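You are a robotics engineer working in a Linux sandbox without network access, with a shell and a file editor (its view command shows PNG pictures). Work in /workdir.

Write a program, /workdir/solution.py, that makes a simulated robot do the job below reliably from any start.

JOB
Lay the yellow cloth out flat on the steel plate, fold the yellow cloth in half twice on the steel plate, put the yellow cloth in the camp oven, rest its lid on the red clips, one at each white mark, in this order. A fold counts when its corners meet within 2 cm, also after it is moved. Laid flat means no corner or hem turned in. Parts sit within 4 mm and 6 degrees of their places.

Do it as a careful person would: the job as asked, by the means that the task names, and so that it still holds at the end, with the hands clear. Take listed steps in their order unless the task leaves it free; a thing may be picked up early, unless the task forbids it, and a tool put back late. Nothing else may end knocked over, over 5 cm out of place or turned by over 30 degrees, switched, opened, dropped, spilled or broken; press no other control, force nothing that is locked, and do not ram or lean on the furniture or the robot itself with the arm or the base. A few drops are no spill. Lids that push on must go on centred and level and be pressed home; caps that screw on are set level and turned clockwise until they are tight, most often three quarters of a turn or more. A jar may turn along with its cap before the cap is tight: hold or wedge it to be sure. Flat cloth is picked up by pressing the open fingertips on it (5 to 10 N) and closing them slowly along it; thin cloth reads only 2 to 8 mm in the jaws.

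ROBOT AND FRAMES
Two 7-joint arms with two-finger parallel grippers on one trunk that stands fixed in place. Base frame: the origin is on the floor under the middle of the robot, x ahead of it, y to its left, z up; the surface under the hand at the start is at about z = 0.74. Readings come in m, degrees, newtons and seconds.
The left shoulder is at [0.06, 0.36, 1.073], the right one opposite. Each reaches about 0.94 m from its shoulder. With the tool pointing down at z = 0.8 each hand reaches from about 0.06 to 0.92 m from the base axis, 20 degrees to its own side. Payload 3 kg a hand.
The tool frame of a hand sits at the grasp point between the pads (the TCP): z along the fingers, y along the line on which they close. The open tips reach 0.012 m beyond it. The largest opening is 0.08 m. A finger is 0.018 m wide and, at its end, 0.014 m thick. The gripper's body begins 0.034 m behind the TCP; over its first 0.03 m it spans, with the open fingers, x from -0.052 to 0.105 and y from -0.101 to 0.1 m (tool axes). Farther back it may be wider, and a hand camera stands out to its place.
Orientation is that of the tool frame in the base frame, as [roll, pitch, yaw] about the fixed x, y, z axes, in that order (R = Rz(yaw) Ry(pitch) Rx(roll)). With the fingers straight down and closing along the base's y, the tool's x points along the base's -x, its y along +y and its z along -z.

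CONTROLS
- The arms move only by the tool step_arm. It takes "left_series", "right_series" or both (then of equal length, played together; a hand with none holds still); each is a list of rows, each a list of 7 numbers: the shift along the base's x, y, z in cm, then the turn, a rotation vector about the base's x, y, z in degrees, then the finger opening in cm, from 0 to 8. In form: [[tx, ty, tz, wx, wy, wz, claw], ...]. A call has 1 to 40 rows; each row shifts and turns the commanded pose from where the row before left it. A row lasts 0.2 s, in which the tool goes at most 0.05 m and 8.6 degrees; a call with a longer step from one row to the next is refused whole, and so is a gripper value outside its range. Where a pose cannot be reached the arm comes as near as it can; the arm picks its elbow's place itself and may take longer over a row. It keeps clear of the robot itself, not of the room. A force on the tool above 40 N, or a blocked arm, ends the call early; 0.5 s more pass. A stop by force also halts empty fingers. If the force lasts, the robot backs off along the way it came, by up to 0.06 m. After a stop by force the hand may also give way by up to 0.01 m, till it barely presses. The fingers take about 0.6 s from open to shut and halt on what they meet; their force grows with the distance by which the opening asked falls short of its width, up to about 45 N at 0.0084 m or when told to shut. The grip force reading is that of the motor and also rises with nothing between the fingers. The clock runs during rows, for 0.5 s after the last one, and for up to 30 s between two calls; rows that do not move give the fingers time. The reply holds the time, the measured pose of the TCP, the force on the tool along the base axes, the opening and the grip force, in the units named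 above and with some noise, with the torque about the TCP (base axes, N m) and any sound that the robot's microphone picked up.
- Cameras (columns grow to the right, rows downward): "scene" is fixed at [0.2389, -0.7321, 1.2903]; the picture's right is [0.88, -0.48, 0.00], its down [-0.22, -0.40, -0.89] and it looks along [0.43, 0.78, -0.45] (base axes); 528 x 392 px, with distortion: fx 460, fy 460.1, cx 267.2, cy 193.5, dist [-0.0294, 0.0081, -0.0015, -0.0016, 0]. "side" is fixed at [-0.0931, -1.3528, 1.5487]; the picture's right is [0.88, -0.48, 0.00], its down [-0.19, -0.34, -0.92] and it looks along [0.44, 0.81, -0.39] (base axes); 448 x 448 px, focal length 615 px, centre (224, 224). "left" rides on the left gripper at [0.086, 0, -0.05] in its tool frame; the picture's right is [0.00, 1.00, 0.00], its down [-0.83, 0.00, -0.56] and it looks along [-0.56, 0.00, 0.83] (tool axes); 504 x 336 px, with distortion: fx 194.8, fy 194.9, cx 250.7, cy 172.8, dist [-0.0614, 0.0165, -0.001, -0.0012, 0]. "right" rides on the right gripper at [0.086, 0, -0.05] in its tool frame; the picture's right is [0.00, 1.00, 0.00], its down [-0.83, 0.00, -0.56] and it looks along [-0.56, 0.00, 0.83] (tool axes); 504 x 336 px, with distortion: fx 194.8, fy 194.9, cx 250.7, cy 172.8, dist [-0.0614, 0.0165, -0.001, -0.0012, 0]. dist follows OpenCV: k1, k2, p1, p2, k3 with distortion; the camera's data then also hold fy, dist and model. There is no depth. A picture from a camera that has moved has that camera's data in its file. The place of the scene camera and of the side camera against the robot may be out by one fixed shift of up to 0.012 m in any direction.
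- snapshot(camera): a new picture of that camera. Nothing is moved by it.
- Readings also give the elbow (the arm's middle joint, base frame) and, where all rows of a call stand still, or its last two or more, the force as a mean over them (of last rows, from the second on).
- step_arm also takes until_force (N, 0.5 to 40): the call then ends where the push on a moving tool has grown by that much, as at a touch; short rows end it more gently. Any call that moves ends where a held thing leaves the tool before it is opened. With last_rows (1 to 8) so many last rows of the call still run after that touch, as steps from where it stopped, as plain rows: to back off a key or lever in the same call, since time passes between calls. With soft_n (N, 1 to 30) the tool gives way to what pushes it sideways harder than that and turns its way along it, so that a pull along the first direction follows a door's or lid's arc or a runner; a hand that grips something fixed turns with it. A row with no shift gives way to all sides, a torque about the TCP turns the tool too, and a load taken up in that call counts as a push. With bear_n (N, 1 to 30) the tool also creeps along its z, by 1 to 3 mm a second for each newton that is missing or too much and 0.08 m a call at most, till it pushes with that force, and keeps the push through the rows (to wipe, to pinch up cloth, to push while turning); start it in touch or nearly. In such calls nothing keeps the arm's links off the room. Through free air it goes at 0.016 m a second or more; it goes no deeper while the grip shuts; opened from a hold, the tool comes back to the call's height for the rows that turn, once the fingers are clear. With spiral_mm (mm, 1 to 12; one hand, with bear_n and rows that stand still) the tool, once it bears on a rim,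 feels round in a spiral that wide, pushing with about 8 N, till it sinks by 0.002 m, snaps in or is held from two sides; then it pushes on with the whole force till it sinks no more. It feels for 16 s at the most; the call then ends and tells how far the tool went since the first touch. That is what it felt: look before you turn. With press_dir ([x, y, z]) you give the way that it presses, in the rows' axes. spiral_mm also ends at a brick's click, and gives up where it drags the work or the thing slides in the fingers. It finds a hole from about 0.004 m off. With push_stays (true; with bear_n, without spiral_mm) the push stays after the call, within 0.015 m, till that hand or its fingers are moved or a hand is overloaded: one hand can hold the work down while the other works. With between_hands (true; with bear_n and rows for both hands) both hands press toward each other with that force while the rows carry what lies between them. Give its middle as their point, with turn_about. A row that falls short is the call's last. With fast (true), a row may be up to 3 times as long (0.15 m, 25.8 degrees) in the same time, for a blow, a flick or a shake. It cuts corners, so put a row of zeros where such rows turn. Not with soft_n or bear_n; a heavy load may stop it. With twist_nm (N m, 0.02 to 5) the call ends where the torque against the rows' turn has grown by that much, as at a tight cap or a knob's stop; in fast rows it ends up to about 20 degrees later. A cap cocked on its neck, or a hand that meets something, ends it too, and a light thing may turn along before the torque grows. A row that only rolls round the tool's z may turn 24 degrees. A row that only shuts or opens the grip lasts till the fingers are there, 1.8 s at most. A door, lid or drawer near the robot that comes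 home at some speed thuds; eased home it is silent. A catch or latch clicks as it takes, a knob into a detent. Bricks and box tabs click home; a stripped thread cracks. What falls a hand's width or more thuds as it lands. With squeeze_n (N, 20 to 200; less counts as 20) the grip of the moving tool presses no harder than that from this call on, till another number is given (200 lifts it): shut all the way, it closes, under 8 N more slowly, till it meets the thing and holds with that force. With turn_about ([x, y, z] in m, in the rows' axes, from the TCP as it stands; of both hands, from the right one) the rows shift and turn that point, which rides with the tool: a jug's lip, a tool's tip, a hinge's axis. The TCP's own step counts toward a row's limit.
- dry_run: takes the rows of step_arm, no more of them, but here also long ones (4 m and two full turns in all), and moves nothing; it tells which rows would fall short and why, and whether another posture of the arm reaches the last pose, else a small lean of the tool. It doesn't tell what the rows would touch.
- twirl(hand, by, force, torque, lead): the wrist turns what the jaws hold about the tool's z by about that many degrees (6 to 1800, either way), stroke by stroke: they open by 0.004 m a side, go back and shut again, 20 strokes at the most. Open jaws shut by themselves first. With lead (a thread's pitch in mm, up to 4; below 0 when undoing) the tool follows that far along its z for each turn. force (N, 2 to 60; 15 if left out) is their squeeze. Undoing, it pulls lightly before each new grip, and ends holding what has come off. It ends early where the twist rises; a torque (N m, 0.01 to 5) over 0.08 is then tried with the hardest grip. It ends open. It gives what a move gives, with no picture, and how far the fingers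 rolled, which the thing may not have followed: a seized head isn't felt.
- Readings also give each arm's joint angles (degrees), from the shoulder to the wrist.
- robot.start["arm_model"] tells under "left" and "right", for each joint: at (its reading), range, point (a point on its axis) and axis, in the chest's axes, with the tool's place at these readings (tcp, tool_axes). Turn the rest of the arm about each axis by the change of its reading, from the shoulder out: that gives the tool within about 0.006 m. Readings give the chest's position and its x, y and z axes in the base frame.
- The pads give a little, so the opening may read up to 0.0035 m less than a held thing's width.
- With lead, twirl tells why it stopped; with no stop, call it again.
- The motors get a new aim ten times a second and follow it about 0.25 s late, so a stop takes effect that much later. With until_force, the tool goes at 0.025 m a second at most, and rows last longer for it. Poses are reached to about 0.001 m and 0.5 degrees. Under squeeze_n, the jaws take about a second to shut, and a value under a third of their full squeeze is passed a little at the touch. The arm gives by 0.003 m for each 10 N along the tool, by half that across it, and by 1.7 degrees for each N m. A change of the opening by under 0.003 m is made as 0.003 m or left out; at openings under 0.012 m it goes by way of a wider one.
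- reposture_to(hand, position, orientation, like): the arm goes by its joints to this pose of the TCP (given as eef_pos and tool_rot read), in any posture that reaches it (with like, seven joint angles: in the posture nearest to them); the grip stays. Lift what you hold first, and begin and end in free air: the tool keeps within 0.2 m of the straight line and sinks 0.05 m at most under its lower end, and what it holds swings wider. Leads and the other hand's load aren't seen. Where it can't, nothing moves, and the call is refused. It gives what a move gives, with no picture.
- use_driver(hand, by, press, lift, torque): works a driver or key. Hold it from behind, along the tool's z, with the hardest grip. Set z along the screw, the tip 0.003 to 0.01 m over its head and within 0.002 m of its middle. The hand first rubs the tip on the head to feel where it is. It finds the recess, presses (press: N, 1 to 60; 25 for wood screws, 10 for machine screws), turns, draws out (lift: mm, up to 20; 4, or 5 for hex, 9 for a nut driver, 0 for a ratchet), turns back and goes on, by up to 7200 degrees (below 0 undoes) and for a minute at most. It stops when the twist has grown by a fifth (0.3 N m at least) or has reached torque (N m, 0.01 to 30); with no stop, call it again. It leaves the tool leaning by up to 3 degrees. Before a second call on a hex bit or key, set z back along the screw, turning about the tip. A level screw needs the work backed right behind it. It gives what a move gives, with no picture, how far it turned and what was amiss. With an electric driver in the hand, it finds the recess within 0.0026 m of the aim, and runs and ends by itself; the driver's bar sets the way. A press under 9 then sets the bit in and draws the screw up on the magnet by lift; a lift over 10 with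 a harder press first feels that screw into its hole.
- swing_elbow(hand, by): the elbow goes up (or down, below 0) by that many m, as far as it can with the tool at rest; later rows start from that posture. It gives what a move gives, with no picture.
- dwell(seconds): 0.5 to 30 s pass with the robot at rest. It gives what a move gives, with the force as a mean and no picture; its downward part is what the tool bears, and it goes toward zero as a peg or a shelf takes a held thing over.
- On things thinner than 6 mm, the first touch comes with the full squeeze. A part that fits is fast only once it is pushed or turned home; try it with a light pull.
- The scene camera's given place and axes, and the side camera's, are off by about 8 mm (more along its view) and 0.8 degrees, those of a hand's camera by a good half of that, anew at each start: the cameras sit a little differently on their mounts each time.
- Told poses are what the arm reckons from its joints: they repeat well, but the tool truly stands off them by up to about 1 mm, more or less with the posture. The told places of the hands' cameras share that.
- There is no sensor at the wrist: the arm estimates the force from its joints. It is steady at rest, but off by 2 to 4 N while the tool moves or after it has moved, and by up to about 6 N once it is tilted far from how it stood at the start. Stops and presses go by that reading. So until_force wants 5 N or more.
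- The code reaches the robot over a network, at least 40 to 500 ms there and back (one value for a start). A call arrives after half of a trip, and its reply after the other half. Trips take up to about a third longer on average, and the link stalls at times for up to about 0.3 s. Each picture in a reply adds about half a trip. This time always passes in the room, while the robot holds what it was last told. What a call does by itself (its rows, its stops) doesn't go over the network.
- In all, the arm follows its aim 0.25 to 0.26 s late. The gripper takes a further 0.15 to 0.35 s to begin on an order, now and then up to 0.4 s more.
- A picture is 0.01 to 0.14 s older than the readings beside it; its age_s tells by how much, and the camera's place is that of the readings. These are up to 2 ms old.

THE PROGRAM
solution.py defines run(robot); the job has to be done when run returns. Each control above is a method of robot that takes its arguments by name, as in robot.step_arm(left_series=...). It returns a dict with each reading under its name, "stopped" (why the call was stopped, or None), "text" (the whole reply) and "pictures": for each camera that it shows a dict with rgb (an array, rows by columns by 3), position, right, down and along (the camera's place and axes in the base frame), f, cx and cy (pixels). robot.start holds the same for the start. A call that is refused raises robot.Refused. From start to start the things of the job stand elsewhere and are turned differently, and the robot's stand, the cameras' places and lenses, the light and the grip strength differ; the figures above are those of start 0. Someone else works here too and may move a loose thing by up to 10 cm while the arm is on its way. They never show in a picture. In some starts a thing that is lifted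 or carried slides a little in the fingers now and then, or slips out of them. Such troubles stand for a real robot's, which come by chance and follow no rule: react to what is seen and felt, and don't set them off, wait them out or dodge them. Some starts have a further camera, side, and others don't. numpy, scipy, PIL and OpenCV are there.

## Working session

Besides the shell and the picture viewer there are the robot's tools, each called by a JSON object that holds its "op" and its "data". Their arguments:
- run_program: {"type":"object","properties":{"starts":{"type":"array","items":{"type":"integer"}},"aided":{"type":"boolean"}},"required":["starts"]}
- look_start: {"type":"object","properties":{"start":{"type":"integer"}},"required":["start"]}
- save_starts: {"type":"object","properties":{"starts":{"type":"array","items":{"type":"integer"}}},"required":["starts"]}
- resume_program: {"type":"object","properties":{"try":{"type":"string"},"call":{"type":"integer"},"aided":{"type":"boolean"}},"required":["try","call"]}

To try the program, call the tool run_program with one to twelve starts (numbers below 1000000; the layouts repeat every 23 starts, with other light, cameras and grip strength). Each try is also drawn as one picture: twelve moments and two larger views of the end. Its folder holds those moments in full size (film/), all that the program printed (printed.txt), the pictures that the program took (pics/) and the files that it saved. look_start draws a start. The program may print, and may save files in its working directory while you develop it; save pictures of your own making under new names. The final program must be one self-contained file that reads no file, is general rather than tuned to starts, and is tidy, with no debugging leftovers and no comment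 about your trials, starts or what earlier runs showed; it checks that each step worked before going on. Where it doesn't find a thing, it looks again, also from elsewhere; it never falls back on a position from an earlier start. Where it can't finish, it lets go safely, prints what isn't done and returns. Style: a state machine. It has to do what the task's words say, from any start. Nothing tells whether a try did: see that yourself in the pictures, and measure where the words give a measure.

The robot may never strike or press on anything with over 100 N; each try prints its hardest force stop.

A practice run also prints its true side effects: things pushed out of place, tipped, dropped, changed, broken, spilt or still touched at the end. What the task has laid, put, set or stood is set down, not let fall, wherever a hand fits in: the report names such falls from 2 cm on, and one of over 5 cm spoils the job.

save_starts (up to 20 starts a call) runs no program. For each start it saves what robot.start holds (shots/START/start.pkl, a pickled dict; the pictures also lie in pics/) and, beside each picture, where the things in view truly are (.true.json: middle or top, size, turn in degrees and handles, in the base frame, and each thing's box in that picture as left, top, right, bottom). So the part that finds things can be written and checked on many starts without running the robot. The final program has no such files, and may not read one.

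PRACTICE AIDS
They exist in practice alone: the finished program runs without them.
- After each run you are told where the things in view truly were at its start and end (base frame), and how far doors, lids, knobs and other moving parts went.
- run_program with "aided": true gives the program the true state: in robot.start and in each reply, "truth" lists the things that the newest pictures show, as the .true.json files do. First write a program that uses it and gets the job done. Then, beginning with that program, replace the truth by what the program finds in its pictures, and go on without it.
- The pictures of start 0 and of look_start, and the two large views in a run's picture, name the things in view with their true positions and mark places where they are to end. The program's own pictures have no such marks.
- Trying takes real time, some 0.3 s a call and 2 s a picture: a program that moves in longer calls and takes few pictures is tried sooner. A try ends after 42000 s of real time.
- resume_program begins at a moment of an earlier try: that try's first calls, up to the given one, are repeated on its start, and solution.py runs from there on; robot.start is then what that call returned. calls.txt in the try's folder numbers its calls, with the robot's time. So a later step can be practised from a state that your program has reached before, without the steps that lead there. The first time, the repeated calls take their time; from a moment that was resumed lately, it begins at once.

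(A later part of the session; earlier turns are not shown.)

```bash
        arms.move(self.pair(at(middle, self.plate.z + 0.08), spacing, grips.yaw), self.pair(high, spacing, self.plate.yaw), step=0.03)
        widest = CLOTH - np.maximum(grips.margins, 0.035).sum()
        if widest > spacing + 0.005:
            arms.move(self.pair(high, widest, self.plate.yaw), step=0.002, until_force=5)
            spacing = length(arms.tcp('left') - arms.tcp('right')) - 0.003
        self.check_hold(HANDS)
        return spacing

    def lane(self, overhang, spacing):
        """The v along which to carry a hem, so that the cloth lands on the plate and the right hand has room."""
        return max(0.02 - overhang, spacing / 2 - (0.005 if self.outward else 0.09))

    def draw_over_edge(self, spacing, overhang):
        """Hang the cloth beyond the table's edge and draw it onto the plate; its far hem comes to lie nearest."""
        def way(u, height, pitch=0, roll=0, yaw=0):
            return self.pair(self.spot(self.plate.brink + u, v, height), spacing, self.plate.yaw + yaw, pitch, roll)

        v, roll = self.lane(overhang, spacing), np.clip(200 * overhang, -15, 15)
        self.arms.move(way(0.05, 0.28, 0, roll), way(-0.05, 0.29, 0, roll), way(-0.06, 0.18, 0, roll), step=0.04)
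        self.check_hold(HANDS)
        self.arms.move(way(0.01, 0.13, 0, roll), way(0.14, 0.08, 5, roll / 2), way(0.21, 0.05, 15, 0, -4),
                       way(0.25, 0.034, 25, 0, -8), step=0.03)
        self.let_go(HANDS, (0, 0, 0.002))

    def lay_out(self, spacing, overhang):
        """Lift the cloth by its hem over the far side of the plate and lay it down toward the robot."""
        def way(u, height, pitch=0):
            return self.pair(self.spot(u, v, height), spacing, self.plate.yaw, pitch)

        arms, v = self.arms, self.lane(overhang, spacing)
        arms.move(way(-0.04, 0.25, 15), way(0.04, 0.275, 35), way(0.085, 0.27, 45), step=0.04)
        arms.move(way(0.1, 0.26, 50), step=0.007)
        arms.work(HANDS, [0] * 3)
        self.check_hold(HANDS)
        arms.move(way(0.095, 0.245, 50), way(0.035, 0.21, 35), step=0.02)
        arms.move(way(-0.045, 0.13, 15), way(-0.115, 0.06), way(-0.142, 0.04), way(-0.145, 0.019), step=0.03)
        arms.work(HANDS, [0] * 2, bear_n=3)
        arms.work(HANDS, np.arange(0.7, 4.8, 0.5), at(-0.0027 * unit(self.plate.yaw), 0), bear_n=3)

    def fold_square(self, box):
        """Halve the flat cloth; the crease comes to lie on the far side."""
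        self.outward = False
        self.approach_pair(box.centre, 0.2, box.yaw, 3.5)
        self.pinch(HANDS)
        self.lay_halves(box.centre, box.yaw, 0.2, 0.017, self.plate.point(-0.108, 0.04), self.plate.yaw)

    def fold_strip(self, box):
        """Halve the folded cloth, holding the middle of its crease in the left hand and of its two hems in the right one.

        On a cloth at rest a pinch gathers the top layer alone. So the left hand draws the cloth along
        while the right one closes: sliding on the plate, the lower layer follows the upper one.
        """
        arms, spacing, ahead = self.arms, 0.105, unit(box.yaw)
        middle = box.centre + (box.size[0] / 2 - 0.007 - spacing / 2) * ahead + VAR['bias'] * unit(box.yaw + 90)
        self.outward = True
        self.approach_pair(middle, spacing, box.yaw - 90, VAR['op'])
        self.press(HANDS, VAR['F'])
        self.pinch(('left',))
        arms.move({'left': Pose(arms.tcp('left') + at(0.002 * ahead, 0.004))}, step=0.004)
        openings = [*np.arange(VAR['op'], 0.2, -0.4), 0, 0]
        row = [*(2.8 / len(openings) * ahead), 0, 0, 0, 0]
        with suppress(Slipped):
            arms.play({'left': [row + [0]] * len(openings), 'right': [row + [opening] for opening in openings]})
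        arms.shut(('right',))
        self.check_hold(HANDS)
        VAR['w'] = '%.1f/%.1f' % tuple(1000 * arms.width(hand) for hand in HANDS)
        self.lay_halves(middle, box.yaw - 90, spacing, 0.02, self.plate.point(-0.105, 0.055), self.plate.yaw - 3)

    def lay_halves(self, middle, across, spacing, loop, goal, yaw):
        """Lift the cloth, held loop below the line that halves it, so that its halves hang side by side.

        Then draw them onto the plate over the table's edge, toward the heading yaw, till they lie round goal.
        """
        def way(ahead, height, pitch=0):
            return self.pair(at(goal + ahead * unit(yaw), self.plate.z + height), spacing, yaw, pitch)

        arms = self.arms
        arms.move(self.pair(at(middle, self.plate.z + 0.11), spacing, across),
                  self.pair(at(middle, self.plate.z + 0.145), spacing, max(across, -65)), step=0.02)
        edge = (self.plate.brink - self.plate.local(goal)[0]) / np.cos(np.radians(yaw - self.plate.yaw))
        arms.move(way(0, 0.17), way(edge - 0.055, 0.165), way(edge - 0.055, 0.06), step=0.025)
        self.check_hold(HANDS)
        crease = CLOTH / 4 - loop
        arms.move(way(edge + 0.03, 0.05), way(crease - 0.022, 0.04, 5), way(crease, 0.026, 5), step=0.02)
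        arms.work(HANDS, [1, 2, 3, 3])
        arms.move(way(CLOTH / 4 + 0.027, 0.028, 15), step=0.012)

    def push_back(self, crease, v, goal):
        """Push the folded cloth toward the robot by its crease, from the u crease to the u goal."""
        arms = self.arms
        self.approach('left', Pose(self.plate.point(crease + 0.025, v), tool(self.plate.yaw), 7))
        self.press(('left',), 3)
        arms.move({'left': Pose(at(self.plate.point(goal + 0.007, v), arms.tcp('left')[2]))}, step=0.008, bear_n=3)
        back = at(self.plate.point(goal + 0.02, v), arms.tcp('left')[2])
        arms.move({'left': Pose(back)}, {'left': Pose(back + 0.05 * UP)})

    def take_overhang(self, v):
        """Take all layers by their faces where they stand out over the table's edge, and lift the cloth."""
        def tips(u, height, tilt, opening=None):
            axes = tipped(self.plate.yaw, tilt) @ tool(self.plate.yaw + 90)
            return {'right': Pose(self.spot(self.plate.brink + u, v, height) - TIP * axes[:, 2], axes, opening)}

        arms = self.arms
        arms.move({'left': self.aside('left')})
        arms.travel(tips(0.02, 0.15, 0, 7))
        arms.move(tips(-0.02, 0.07, 50), tips(-0.035, 0.003, 50), step=0.03)
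        arms.arrive(tips(0.012, 0.001, 50), step=0.012)
        with suppress(Slipped):
            arms.move(tips(-0.003, 0.005, 50, 0), step=0.002)
        arms.shut(('right',))
        VAR['w'] = '%.1f' % (1000 * arms.width('right'))
        if arms.width('right') < 0.002:
            raise Slipped('not all layers of the cloth are in the fingers')
        arms.move(tips(0.02, 0.065, 38), tips(0.06, 0.13, 15), tips(0.09, 0.18, 0), step=0.015, turn=5)
        self.check_hold(('right',))

    def lay_in(self, oven):
        """Draw the hanging cloth over the rim and onto the oven's floor."""
        arms, across = self.arms, heading(oven.centre - SHOULDER['right']) - 78

        def way(ahead, height):
            return {'right': Pose(at(oven.centre + ahead * unit(across), self.plate.z + RIM_TOP + height), tool(across + 90))}

        arms.move(way(-0.19, 0.1), way(-0.18, 0.075), step=0.015, turn=5)
        self.check_hold(('right',))
        arms.move(way(-0.11, 0.05), way(-0.03, 0.003), way(0.01, -0.02), way(0.055, -0.026), step=0.012)
        arms.work(('right',), [1, 2, 3, 4, 4])
        arms.rise(('right',), self.plate.z + RIM_TOP + 0.1)


VAR = dict(op=4.0, F=6, bias=0.0)


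E
python3 - <<'E'
s=open('/workdir/dev/src/75_fitter.py').read()
s=s.replace("PLUMB_REACH = 0.78              # from a shoulder, with the fingers straight down\n","")
a=s.index("    def see_oven"); b=s.index("    def draw_oven")
s=s[:a]+'''    def see_round(self, hand, around, radius, z, back=0.0):
        """A view of a round edge from above its middle, or from so far back; and where that middle is."""
        for _ in range(3):
            view = self.look_down(hand, around - [back, 0], z + OVERVIEW, opening=None if self.arms.holds(hand) else 8)
            around, last = vote_circle(view, around, 0.16, radius, z), around
            if length(around - last) < 0.025:
                break
        return view, around

    def see_oven(self, around, yaw=None, back=0.055):
        """The oven, and the view in which it was found."""
        view, around = self.see_round('right', around, RIM - WALL / 2, self.z + RIM_TOP, back)
        return find_oven(view, around, self.z, yaw), view

    def see_lid(self, hand, around, z):
        return find_lid(*self.see_round(hand, around, LID - WALL, z + LID_EDGE), z)

'''+s[b:]
a=s.index("    def see_lid(self, hand, around, z):\n        for"); b=s.index("    def draw_lid")
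s=s[:a]+s[b:]
a=s.index("    def set_clip"); b=s.index("    def draw_lid")
s=s[:a]+'''    def see_mark(self, oven, mark):
        seat = self.z + RIM_TOP
        view = self.look_down('right', ring(oven.centre, RIM - 0.014, mark), seat + CLIP_BACK + CLOSE_UP, self.facing(oven, mark))
        place = spot_mark(view, ring(oven.centre, RIM - WALL / 2, mark), mark, seat)
        LOGMARK(self, place, mark)
        return place

    def set_clip(self, place, seat, toward, grip):
        """Lower the held clip onto a rim or rail, feeling for its slot, and let go once it is borne."""
        arms = self.arms
        for offset in (0, 0.8, -0.8, 1.6, -1.6, 2.4, -2.4, 3.2, -3.2):
            self.check_clip()
            aim = self.clip_grip(place + (grip[0] + offset / 1000) * unit(toward), toward, seat + grip[1])
            arms.arrive({'right': Pose(aim.place + 0.022 * UP, aim.axes)}, within=0.0005, step=0.02)
            borne = arms.move({'right': Pose(arms.tcp('right') - 0.031 * UP)}, step=0.003, until_force=8)
            short = arms.tcp('right')[2] - aim.place[2]
            if borne and abs(short) < 0.006:
                break
            arms.move({'right': Pose(at(arms.tcp('right'), aim.place[2] + 0.024))}, step=0.01)
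            if short < 0:
                raise Trouble('there is no rim under the clip')
        else:
            raise Trouble('the clip does not go over the rim')
        OUT.append('%.0f' % (offset * 10))
        arms.work(('right',), [3.2, 3.2])
        arms.move({'right': Pose(arms.tcp('right') + 0.03 * UP)}, step=0.012)

'''+s[b:]
a=s.index("    def carry_lid")
s=s[:a]+'''    def lid_grip(self, hand, lid, height=0.0, opening=None):
        yaw = -90 * SIDE[hand] + wrap(lid.yaw + 90 * SIDE[hand], 180)
        return {hand: Pose(at(lid.centre, lid.z + HANDLE - 0.004 + height), tool(yaw), opening)}

    def take_lid(self, hand, lid):
        arms = self.arms
        arms.travel(self.lid_grip(hand, lid, 0.07, 5))
        arms.arrive(self.lid_grip(hand, lid, 0.035), within=0.001)
        if arms.move(self.lid_grip(hand, lid), step=0.005, until_force=10):
            raise Trouble('the fingers met the lid too soon')
        arms.work((hand,), [0, 0, 0])
        self.check_lid(hand)

    def carry_lid(self, hand, goal):
        """Take the held lid to where the Lid goal says and lower it; returns how far above that it comes to rest."""
        arms, now, aim = self.arms, self.arms.tcp(hand), self.lid_grip(hand, goal, 0.013)[hand]
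        yaw = attitude(hand, arms.axes(hand))[2]
        axes = tool(yaw + wrap(goal.yaw - yaw, 180))
        high = max(now[2], aim.place[2] - 0.013)
        high += 0.025 if high > self.z + LID_SEAT else 0.015
        arms.move({hand: Pose(at(now, high))}, step=0.008)
        arms.move({hand: Pose(at(aim.place, high), axes)}, step=0.02, turn=5)
        arms.arrive({hand: Pose(aim.place, axes)}, within=0.001, step=0.006)
        self.check_lid(hand)
        arms.move({hand: Pose(arms.tcp(hand) - 0.02 * UP)}, step=0.002, until_force=8)
        return arms.tcp(hand)[2] - aim.place[2] + 0.013

    def leave_lid(self, hand):
        self.arms.work((hand,), [2, 3, 4, 5])
        self.arms.move({hand: Pose(self.arms.tcp(hand) + 0.06 * UP)}, step=0.02)

    def check_lid(self, hand):
        if not 0.008 < self.arms.width(hand) < 0.016:
            raise Slipped('the handle of the lid is not in the fingers')


'''
open('/workdir/dev/src/75_fitter.py','w').write(s)
E
cat > src/80_job.py <<'E'
# ---------------------------------------------------------------- the job

# Poses (x, y, z, yaw, lean) from which each hand looks over the table, with its camera turned to several sides
SURVEY = {'left': [(0.66, 0.40, 1.00, 0, -10), (0.70, 0.12, 0.96, 0, -20), (0.72, 0.10, 0.92, -90, 0), (0.74, 0.24, 0.97, -179, -20)],
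          'right': [(0.66, -0.22, 1.00, 0, -10), (0.68, 0.03, 0.96, 0, -10), (0.70, 0.05, 0.92, 90, 0), (0.66, -0.02, 0.97, 179, -25)]}
# Places (u, v) beside the plate over which a hand searches its own half of the table
VANTAGES = ((0.08, 0.35), (-0.05, 0.47), (0.12, 0.15), (-0.08, 0.2), (0.0, 0.0))
HANDY = 0.755                   # the oven's distance from the right shoulder at which all of its rim is in easy reach
STEPS = ('lay the cloth out flat', 'fold it once', 'fold it again', 'put it in the oven', 'set the clips', 'rest the lid on them')


class Job:
    """The state machine. Each state is a method that does one thing and returns the next state."""

    def __init__(self, robot):
        self.arms = Arms(robot)
        self.plate = self.laundry = self.fitter = None
        self.done = 0               # how many of the STEPS
        self.visits = Counter()
        self.cloth = self.box = self.cloth_place = self.last_lay = None
        self.oven = self.oven_start = self.rail = self.lid_place = None
        self.grip = self.mark = self.clip_home = None

    def run(self):
        state = self.survey
        while state and self.visits[state.__name__] < LIMITS.get(state.__name__, 8):
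            self.visits[state.__name__] += 1
            try:
                TAG[0] = state.__name__
                state = state()
            except Trouble as trouble:
                LOGFAIL(state)
                print(f'{state.__name__}: {trouble}')
                state = self.recovery(state)
        self.finish()

    def recovery(self, state):
        """The state from which to go on after trouble in this one."""
        if self.laundry is None:
            return self.survey
        if state == self.find_things:
            return state
        if self.done < 4:
            self.laundry.put_down()
            return self.offer if state == self.stow and self.visits['stow'] % 3 else self.inspect
        if self.done < 5:
            return self.check_clips
        return self.rescue_lid

    def finish(self):
        if self.laundry:
            with suppress(Trouble):
                if self.done < 4:
                    self.laundry.put_down()
                self.arms.rise(HANDS, self.plate.z + 0.19)
                self.arms.move({hand: self.laundry.aside(hand) for hand in HANDS})
        print('Not done: ' + ', '.join(STEPS[self.done:]) if self.done < len(STEPS) else 'The job is done.')

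    # ---- finding things

    def tour(self):
        """Views of the table from both hands."""
        arms, views = self.arms, {hand: [] for hand in HANDS}
        arms.rise(HANDS, SURFACE_Z + 0.15)
        park = {hand: Pose(np.array([0.55, 0.05 + 0.3 * SIDE[hand], 1.0]), tool(0), 8) for hand in HANDS}
        (arms.travel if self.plate else arms.move)(park)
        for hand in HANDS[::-1]:
            for x, y, z, yaw, lean in SURVEY[hand]:
                arms.move({hand: Pose((x, y, z), tool(yaw, lean))}, {hand: Pose()})
                views[hand].append(arms.look(hand))
            arms.move({hand: park[hand]})
        return views

    def search(self, see, hands, last):
        """What see(hand, place) finds at its last known place, or else from one vantage after another."""
        tries = [] if last is None else [(min(hands, key=lambda hand: length(last - SHOULDER[hand])), last)]
        for hand, place in tries + [(hand, self.plate.point(u, v * SIDE[hand])) for hand in hands for u, v in VANTAGES]:
            other = HANDS[hand == 'left']
            if length(self.arms.tcp(other) - self.laundry.aside(other).place) > 0.03:
                self.arms.rise((other,), self.plate.z + 0.19)
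                self.arms.move({other: self.laundry.aside(other)})
            with suppress(Trouble):
                return see(hand, place)
        raise Trouble('it is not to be found')

    def see_oven(self, back=0.055):
        last = self.oven
        self.oven, view = self.search(lambda _, place: self.fitter.see_oven(place, last and last.yaw, back), ('right',), last and last.centre)
        return view

    def spot_cloth(self, views):
        sights = []
        for view in views['left'] + views['right']:
            with suppress(Trouble):
                sights.append(Cloth(view, self.plate.point(0.08, 0), 0.62, self.plate))
        if not sights:
            raise Trouble('the cloth is not on the table')
        self.cloth_place = max(sights, key=lambda cloth: (cloth.whole, cloth.area)).centre

    def spot_rail(self, views):
        """Where the clips stand on their rail."""
        z = self.plate.z + RAIL_TOP + CLIP_BACK
        clips = max((find_clips(view, self.plate.centre, 0.6, z) for view in views['right']), key=len)
        clips = [clip for clip in clips if not self.oven or length(clip.place - self.oven.centre) > RIM + 0.03]
        if not clips:
            raise Trouble('no clip is in sight')
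        self.rail = np.median([clip.place for clip in clips], 0)
        return clips

    def survey(self):
        views = self.tour()
        self.arms.mounts, plate = calibrate(views, find_plate(views['left'] + views['right']))
        plate.brink = find_brink(views['left'] + views['right'], plate)
        self.plate, self.views = plate, views
        self.laundry, self.fitter = Laundry(self.arms, plate), Fitter(self.arms, plate)
        return self.find_things

    def find_things(self):
        views, self.views = self.views or self.tour(), None
        self.spot_cloth(views)
        self.see_oven()
        self.laundry.obstacles = [(self.oven.centre, RIM + 0.025)] + [(clip.place, 0.035) for clip in self.spot_rail(views)]
        return self.inspect

    # ---- the cloth

    def inspect(self):
        """Look at the cloth and choose what it needs next."""
        plate, laundry = self.plate, self.laundry
        try:
            self.cloth = laundry.see(self.cloth_place)
            if not self.cloth.whole:
                self.cloth = laundry.see(self.cloth.centre)
        except Trouble:
            return self.find_things
        self.box = box = self.cloth.box()
        on_plate = np.abs(plate.local(self.cloth.centre)).max() < plate.half.min() - 0.02
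        self.cloth_place = None if on_plate else self.cloth.centre
        LOGBOX(self)
        if self.done >= 2 and box.fits(CLOTH / 2 + 0.003, CLOTH / 2 + 0.003, 0.013):
            self.done = 3
            return self.draw_oven if self.oven_start is None else self.offer
        if self.done in (1, 2) and box.fits(CLOTH, CLOTH / 2, 0.013) and box.size[0] < box.size[1]:
            self.done = 2
            return self.fold_again
        self.done = int(on_plate and box.fits(CLOTH, CLOTH, 0.0125))
        if self.done:
            square = length(box.centre - plate.point(*FLAT_HOME)) < 0.02 and abs(wrap(box.yaw - plate.yaw, 90)) < 5
            return self.fold_once if square else self.smooth
        if self.last_lay == 'out' and self.cloth.area > 0.85 * CLOTH ** 2:
            return self.smooth
        return self.spread if on_plate else self.hang

    def hang(self):
        """Draw the cloth out by one point."""
        def fit(grip):
            u = self.plate.local(grip[0])[0]
            return length(grip[0] - SHOULDER['left']) < PLUMB_REACH and u > self.plate.brink + 0.03

        grips = sorted(self.cloth.single_grips(), key=fit, reverse=True)
        missed, self.last_lay = self.visits['missed'], None
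        self.visits['missed'] += 1
        self.laundry.hang_by_one(*grips[missed % len(grips)])
        self.visits['missed'], self.cloth_place = 0, None
        return self.inspect

    def spread(self):
        """Take the best hem that faces the robot with both hands and spread the cloth from it."""
        laundry, cloth = self.laundry, self.cloth

        def facing(grips):
            return abs(wrap(grips.yaw - self.plate.yaw + 20))

        options = [grips for grips in cloth.hem_grips() if facing(grips) < 95]
        grips = max(options, key=lambda g: g.worth + 0.03 * laundry.can_take(g) - 0.0002 * facing(g), default=None)
        if grips is None:
            return self.hang
        if not laundry.can_take(grips):
            way = laundry.way_to_take(cloth, grips)
            if way is None or self.visits['slid'] >= 2:
                self.visits['slid'] = 0
                return self.hang
            self.visits['slid'] += 1
            OUT.append('s%.0f/%.0f' % (1000 * length(way[0]), way[1]))
            laundry.slide(cloth.centre, cloth.centre + way[0], way[1])
            return self.inspect
        last, self.last_lay, self.visits['slid'] = self.last_lay, None, 0
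        spacing = laundry.take_hem(grips)
        if last != 'smoothed' and spacing > (0.125 if last == 'drawn' else 0.155):
            laundry.lay_out(spacing, grips.overhang(spacing))
            self.last_lay = 'out'
        else:
            laundry.draw_over_edge(spacing, grips.overhang(spacing))
            self.last_lay = 'drawn'
        OUT.append(self.last_lay + '%.0f' % (1000 * spacing))
        return self.inspect

    def smooth(self):
        """Slide the cloth to its place on the plate; going away from the robot, this also turns out what is tucked under."""
        plate, box = self.plate, self.box
        u = FLAT_HOME[0] if self.done else max(FLAT_HOME[0], plate.local(box.centre)[0] + 0.045)
        goal, turn = plate.point(u, FLAT_HOME[1]), wrap(plate.yaw - box.yaw, 90)
        lead = 0.025 * unit(heading(goal - box.centre))
        self.last_lay = 'smoothed'
        OUT.append('sm')
        self.laundry.slide(box.centre + lead, goal + spin(UP, turn)[:2, :2] @ lead, turn)
        return self.inspect

    def fold_once(self):
        self.last_lay = None
        self.laundry.fold_square(self.box)
        return self.inspect

    def fold_again(self):
        self.laundry.fold_strip(self.box)
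        return self.inspect

    def offer(self):
        """Push the folded cloth back till its open end stands out over the table's edge."""
        plate, depth = self.plate, self.box.size[0]
        overhang = 0.028 + 0.006 * (self.visits['stow'] % 3)
        cloth = self.cloth or self.laundry.see()
        self.cloth = None
        outline = plate.local(cloth.outline)
        self.stack_v = (outline[:, 1].min() + outline[:, 1].max()) / 2
        crease = np.percentile(outline[:, 0], 88) - BLUR
        if crease < plate.brink - overhang + depth + 0.006:
            return self.stow
        self.laundry.push_back(crease, self.stack_v, plate.brink - overhang + depth)
        return self.offer

    def stow(self):
        self.laundry.take_overhang(self.stack_v - 0.01)
        self.laundry.lay_in(self.oven)
        return self.check_stowed

    def check_stowed(self):
        view = self.see_oven(back=0)
        self.cloth = Cloth(view, self.oven.centre, 0.16, self.plate, self.plate.z + OVEN_FLOOR + 0.003)
        self.box = self.cloth.box()
        LOGBOX(self)
        self.done = 4
        return self.check_clips

    # ---- the oven and the clips

    def draw_oven(self):
        """Draw the oven a little toward the right arm, if the far marks are not in easy reach."""
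        self.see_oven()
        oven, arm = self.oven, self.oven.centre - SHOULDER['right']
        turn = np.clip(wrap(heading(arm) + 34 - oven.yaw, 72), -20, 0)
        shift = np.clip(max(length(arm) - HANDY, 0.1 * np.radians(-turn)), 0, max(0.04, length(arm) - HANDY - 0.02))
        self.oven_start = oven
        if shift > 0.008:
            self.fitter.draw_oven(oven, -shift * unit(heading(arm)), turn)
            self.oven = Oven(oven.centre - shift * unit(heading(arm)), oven.yaw + turn)
            self.see_oven()
        return self.inspect if self.done < 4 else self.check_clips

    def check_clips(self):
        """Look which marks still lack a clip, and choose the farthest."""
        view = self.see_oven()
        oven = self.oven
        seen = find_clips(view, oven.centre, RIM + 0.03, self.plate.z + RIM_TOP + CLIP_BACK)
        bare = [mark for mark in oven.marks if all(length(clip.place - ring(oven.centre, RIM, mark)) > 0.02 for clip in seen)]
        if not bare:
            self.done = 5
            return self.fetch_lid
        self.mark = max(bare, key=lambda mark: unit(mark)[0])
        if self.arms.holds('right'):
            return self.set_clip
        return self.draw_oven if length(oven.centre - SHOULDER['right']) > HANDY + 0.035 else self.take_clip

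    def take_clip(self):
        z = self.plate.z + RAIL_TOP

        def see(hand, place):
            view = self.fitter.look_down(hand, place, z + 0.175, opening=8)
            return self.spot_rail({hand: [view]})

        clips = self.search(see, ('right',), self.rail)
        clip = min(clips, key=lambda clip: clip.place[1])
        toward = wrap(clip.yaw + 90, 180)
        self.grip = self.fitter.take_clip(clip, z, toward)
        return self.check_clips

    def set_clip(self):
        fitter, seat, toward = self.fitter, self.plate.z + RIM_TOP, self.fitter.facing(self.oven, self.mark)
        place = fitter.see_mark(self.oven, self.mark)
        for _ in range(3):
            fitter.set_clip(place, seat, toward, self.grip)
            clip = fitter.see_clip(Clip(place, self.mark + 90, CLIP), seat + CLIP_BACK, toward)
            OUT[-1] += '/%.1f' % (1000 * length(clip.place - place))
            if length(clip.place - place) < 0.003:
                return self.take_clip if self.visits['set_clip'] < 5 else self.check_clips
            self.grip = fitter.take_clip(clip, seat, toward)
        raise Trouble('the clip does not stay at its mark')

    # ---- the lid

    def handover(self):
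        """A free place on the plate that both hands reach."""
        def cost(place):
            crowding = max(0.0, RIM + LID + 0.04 - length(place - self.oven.centre))
            return 10 * crowding + 10 * max(0.0, length(place - SHOULDER['right']) - PLUMB_REACH + 0.01) + length(place - self.plate.centre)

        return min((self.plate.point(u, v) for u, v in product(np.arange(-0.15, 0, 0.01), np.arange(-0.03, 0.12, 0.01))), key=cost)

    def fetch_lid(self):
        """Bring the lid within reach of the right hand."""
        fitter, z = self.fitter, self.plate.z
        lid = self.search(lambda hand, place: fitter.see_lid(hand, place, z), HANDS, self.lid_place)
        self.lid_place, goal = lid.centre, self.handover()
        if length(lid.centre - SHOULDER['right']) < PLUMB_REACH + 0.005:
            return self.rest_lid
        if length(lid.centre - SHOULDER['left']) > PLUMB_REACH + 0.005:
            self.lid_place = next(p for p in np.linspace(lid.centre, goal, 50) if length(p - SHOULDER['left']) < PLUMB_REACH - 0.008)
            fitter.draw_lid(lid, self.lid_place)
            return self.fetch_lid
        self.move_lid('left', lid, Lid(goal, self.plate.yaw + 90, z))
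        return self.rest_lid

    def move_lid(self, hand, lid, goal):
        try:
            self.fitter.take_lid(hand, lid)
            short = self.fitter.carry_lid(hand, goal)
            OUT.append('dz%.0f' % (1000 * short))
            if abs(short) > 0.0045:
                raise Trouble('the lid does not come down on its seat')
        finally:
            self.lid_place = self.arms.tcp(hand)[:2]
        self.fitter.leave_lid(hand)

    def rest_lid(self):
        self.see_oven(back=0)
        lid = self.fitter.see_lid('right', self.lid_place, self.plate.z)
        if length(lid.centre - SHOULDER['right']) > PLUMB_REACH + 0.005:
            return self.fetch_lid
        self.move_lid('right', lid, Lid(self.oven.centre, self.oven.yaw, self.plate.z + LID_SEAT))
        return self.check_lid

    def check_lid(self):
        seat = Lid(self.oven.centre, self.oven.yaw, self.plate.z + LID_SEAT)
        lid = self.fitter.see_lid('right', seat.centre, seat.z)
        LOGLID(self, lid, seat)
        if length(lid.centre - seat.centre) > 0.003 or abs(wrap(lid.yaw - seat.yaw, 180)) > 4:
            self.move_lid('right', lid, seat)
            return self.check_lid
        self.done = 6
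        return None

    def rescue_lid(self):
        """After trouble with the lid: set it down on the plate, wherever it is, and check the clips again."""
        arms, fitter, z = self.arms, self.fitter, self.plate.z
        free = Lid(self.handover(), self.plate.yaw + 90, z)
        for hand in HANDS:
            if arms.holds(hand):
                fitter.carry_lid(hand, free)
                fitter.leave_lid(hand)
                self.lid_place = free.centre
        arms.work(HANDS, [5, 5])
        arms.rise(HANDS, z + 0.19)
        if self.lid_place is not None and length(self.lid_place - self.oven.centre) < RIM / 2:
            self.move_lid('right', fitter.see_lid('right', self.lid_place, z + LID_SEAT + 0.004), free)
        self.done = 4
        return self.check_clips


FLAT_HOME = (-0.012, 0.03)
LIMITS = dict(survey=3, find_things=5, inspect=45, spread=30, smooth=15, hang=12, offer=15, check_clips=30, take_clip=12, set_clip=14)


def run(robot):
    Job(robot).run()
E
cat >> tail0.py <<'E'
def LOGFAIL(state): log(traceback.format_exc()); OUT.append('!'+state.__name__)
def LOGBOX(job):
    b=job.box; log(b); a=job.cloth.area/CLOTH**2
    if job.done>=2 and a<0.35: OUT.append('%s%s%s'%('OV' if TAG[0]=='check_stowed' else 'F2',errs(job,2),VAR.get('w','')))
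    elif job.done>=1 and a<0.6: OUT.append('F1'+errs(job,1))
    else: OUT.append('%.2f'%a)
def LOGLID(job,lid,seat):
    try: t=true(job,'camp oven lid'); o=true(job,'camp oven'); OUT.append('lid'+f3(np.subtract(t['centre'],o['centre']))+'%.0f/%.0f'%(wrap(t['yaw']-o['yaw'],180),t['tilt']))
    except IndexError: OUT.append('lid'+f3(lid.centre-seat.centre))
E
cat > exp26.py <<'E'
_print=print
def print(*a): log(*a); OUT.append('') if 0 else None
def run(robot):
    k=variant(robot); job=Job(robot)
    try: job.run()
    except Exception: log(traceback.format_exc()); OUT.append('CRASH')
    log('OUT',*OUT); _print('done',job.done)
E
./mk.sh tail0.py exp26.py; python3 -m pyflakes ../solution.py 2>&1 | head; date
```

```text
python3.13: No module named pyflakes
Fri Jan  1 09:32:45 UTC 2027
```

```bash
cd /workdir/dev; ls; cat mk.sh; wc -l src/*.py; cat tail0.py; cat exp26.py
```

```text
base0.py
base1.py
cam0.py
errs.sh
exp1.py
exp10.py
exp11.py
exp12.py
exp13.py
exp14.py
exp15.py
exp16.py
exp17.py
exp18.py
exp19.py
exp2.py
exp20.py
exp21.py
exp22.py
exp23.py
exp24.py
exp25.py
exp26.py
exp3.py
exp4.py
exp5.py
exp6.py
exp7.py
exp8.py
exp9.py
hp.py
hq.py
ik.py
lib.py
m023.pkl
mk.sh
mont.py
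moved.py
pics3.py
queue.txt
src
src_old1
strip.py
t_cal.py
tail0.py
top.py
zoom.py
#!/bin/bash
cd /workdir/dev; cat src/*.py "$@" > ../solution.py; python3 -m py_compile ../solution.py && rm -rf ../__pycache__
  100 src/10_base.py
  119 src/20_view.py
  108 src/30_plate.py
  221 src/40_cloth.py
  165 src/50_oven.py
  160 src/60_arms.py
  301 src/70_laundry.py
  191 src/75_fitter.py
  374 src/80_job.py
 1739 total

# ---- dev
import pickle, os, traceback
LOG=open('log.txt','w')
def log(*a): print(*a,file=LOG,flush=True)
def f3(v): return '('+' '.join('%.0f'%(x*1000) for x in v)+')'
def tcloth(truth):
    c=[t for t in truth or [] if t['name']=='yellow cloth']
    return (''.join(f3(p) for p in c[0]['own_corners'])+' %s %s'%(c[0]['lies_open'],c[0]['top_z'])) if c else ''
N=[0]; TAG=['']
def _look(self,hand):
    o=self.robot.snapshot(camera=hand); N[0]+=1
    pickle.dump(dict(pictures=o['pictures'],state={k:v for k,v in self.state.items() if k!='pictures'},truth=o.get('truth',[]),mount=self.mounts[hand],tag=TAG[0],plate=vars(PL[0]) if PL else None),open('v%03d.pkl'%N[0],'wb'))
    self.truth=o.get('truth',[])
    log('look',N[0],TAG[0],hand,self.state['t'],tcloth(o.get('truth')))
    v=View(o['pictures'][hand],self.tcp(hand),self.axes(hand),self.width(hand),self.mounts[hand],self.table[hand]); self.table[hand]=v.table; return v
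Arms.look=_look
PL=[]
_li=Laundry.__init__
def _linit(self,arms,plate,*a): _li(self,arms,plate,*a); PL[:]=[plate]; log('plate',plate)
Laundry.__init__=_linit
_play=Arms.play
def _p(self,series,**o):
    try: return _play(self,series,**o)
    finally:
        s=self.state; log(' ',s['t'],*[h[0]+f3(s[h+'_eef_pos'])+' q%.0f/%.0f/%.0f y%.0f w%.1f F'%(*np.array(s[h+'_joint angles'])[[2,4,5]],attitude(h,self.axes(h))[2],1000*s[h+'_grip_width'])+f3(np.array(s[h+'_force'])/1000) for h in series],o or '',s['stopped'] or '',*[l for l in s['text'].split('\n') if 'reach' in l or 'sound' in l.lower()])
Arms.play=_p
def variant(robot):
    import re
    m=re.search(r'start(\d+)',os.getcwd()); log(os.getcwd())
    return int(m.group(1)) if m else int(abs(robot.start['right_eef_pos'][0])*1e4+abs(robot.start['left_eef_pos'][1])*1e4)
def restore(robot,path):
    job=Job(robot); import glob
    for f in sorted(glob.glob('/workdir/runs/%s/v*.pkl'%path)):
        o=pickle.load(open(f,'rb'))
        if o['plate']: job.plate=Plate(**o['plate']); job.arms.mounts[list(o['pictures'])[0]]=o['mount']
    if 'left_eef_pos' not in robot.start: job.arms.state=robot.dwell(seconds=0.5)
    job.laundry=Laundry(job.arms,job.plate); return job
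def scene(robot,name):
    cv2.imwrite(name+'.png',robot.snapshot(camera='scene')['pictures']['scene']['rgb'][:,:,::-1])
def handpic(robot,h,name):
    cv2.imwrite(name+'.png',robot.snapshot(camera=h)['pictures'][h]['rgb'][:,:,::-1])
def pop():
    ls=open('/workdir/dev/queue.txt').read().split('\n'); open('/workdir/dev/queue.txt','w').write('\n'.join(ls[1:])); log('VAR',ls[0]); return eval(ls[0])
def true(job,name): return [t for t in job.arms.truth if t['name']==name][0]
def errs(job,n):
    try: T=np.array(true(job,'yellow cloth')['own_corners'])
    except IndexError: return '?'
    D=np.sort(np.linalg.norm(T[:,None]-T[None],axis=2),1)
    return '[%s]'%' '.join('%.0f'%(1000*d) for d in (np.unique(D[:,1]) if n==1 else [D.max()]))

OUT=[]
def LOGRIM(*a): log('rim',*[x if isinstance(x,str) else round(float(x),4) for x in a])
def LOGCLIP(F,c):
    t=min([t for t in F.arms.truth if t['name']=='rim clip'] or [None],key=lambda t:t and length(t['centre'][:2]-c.place))
    if t: log('clip',np.round(1000*(c.place-t['centre'][:2]),1),'%.1f'%wrap(c.yaw-t['yaw'],180),np.round(1000*c.size,1))
def LOGMARK(F,p,m):
    for o in [t for t in F.arms.truth if t['name']=='camp oven']:
        c=np.array(o['centre'][:2]); m=o['yaw']+72*round((m-o['yaw'])/72); d=p-ring(c,RIM,m); log('mark %.0f r%.1f t%.1f'%(wrap(m),1000*d@unit(m),1000*d@unit(m+90)))
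def clipstate(job):
    o=true(job,'camp oven'); out=[]
    for t in job.arms.truth:
        if t['name']=='rim clip' and t['centre'][2]>0.775:
            d=np.array(t['centre'][:2])-o['centre'][:2]; a=wrap(heading(d)-o['yaw'],72)
            out.append([1000*(length(d)-RIM),1000*RIM*np.radians(a),1000*t['centre'][2]-827,wrap(t['yaw']-90-heading(d),180)])
    return '%d clips r%.0f t%.0f z%.0f a%.0f'%(len(out),*np.abs(out).max(0))
def LOGFAIL(state): log(traceback.format_exc()); OUT.append('!'+state.__name__)
def LOGBOX(job):
    b=job.box; log(b); a=job.cloth.area/CLOTH**2
    if job.done>=2 and a<0.35: OUT.append('%s%s%s'%('OV' if TAG[0]=='check_stowed' else 'F2',errs(job,2),VAR.get('w','')))
    elif job.done>=1 and a<0.6: OUT.append('F1'+errs(job,1))
    else: OUT.append('%.2f'%a)
def LOGLID(job,lid,seat):
    try: t=true(job,'camp oven lid'); o=true(job,'camp oven'); OUT.append('lid'+f3(np.subtract(t['centre'],o['centre']))+'%.0f/%.0f'%(wrap(t['yaw']-o['yaw'],180),t['tilt']))
    except IndexError: OUT.append('lid'+f3(lid.centre-seat.centre))
_print=print
def print(*a): log(*a); OUT.append('') if 0 else None
def run(robot):
    k=variant(robot); job=Job(robot)
    try: job.run()
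    except Exception: log(traceback.format_exc()); OUT.append('CRASH')
    log('OUT',*OUT); _print('done',job.done)
```

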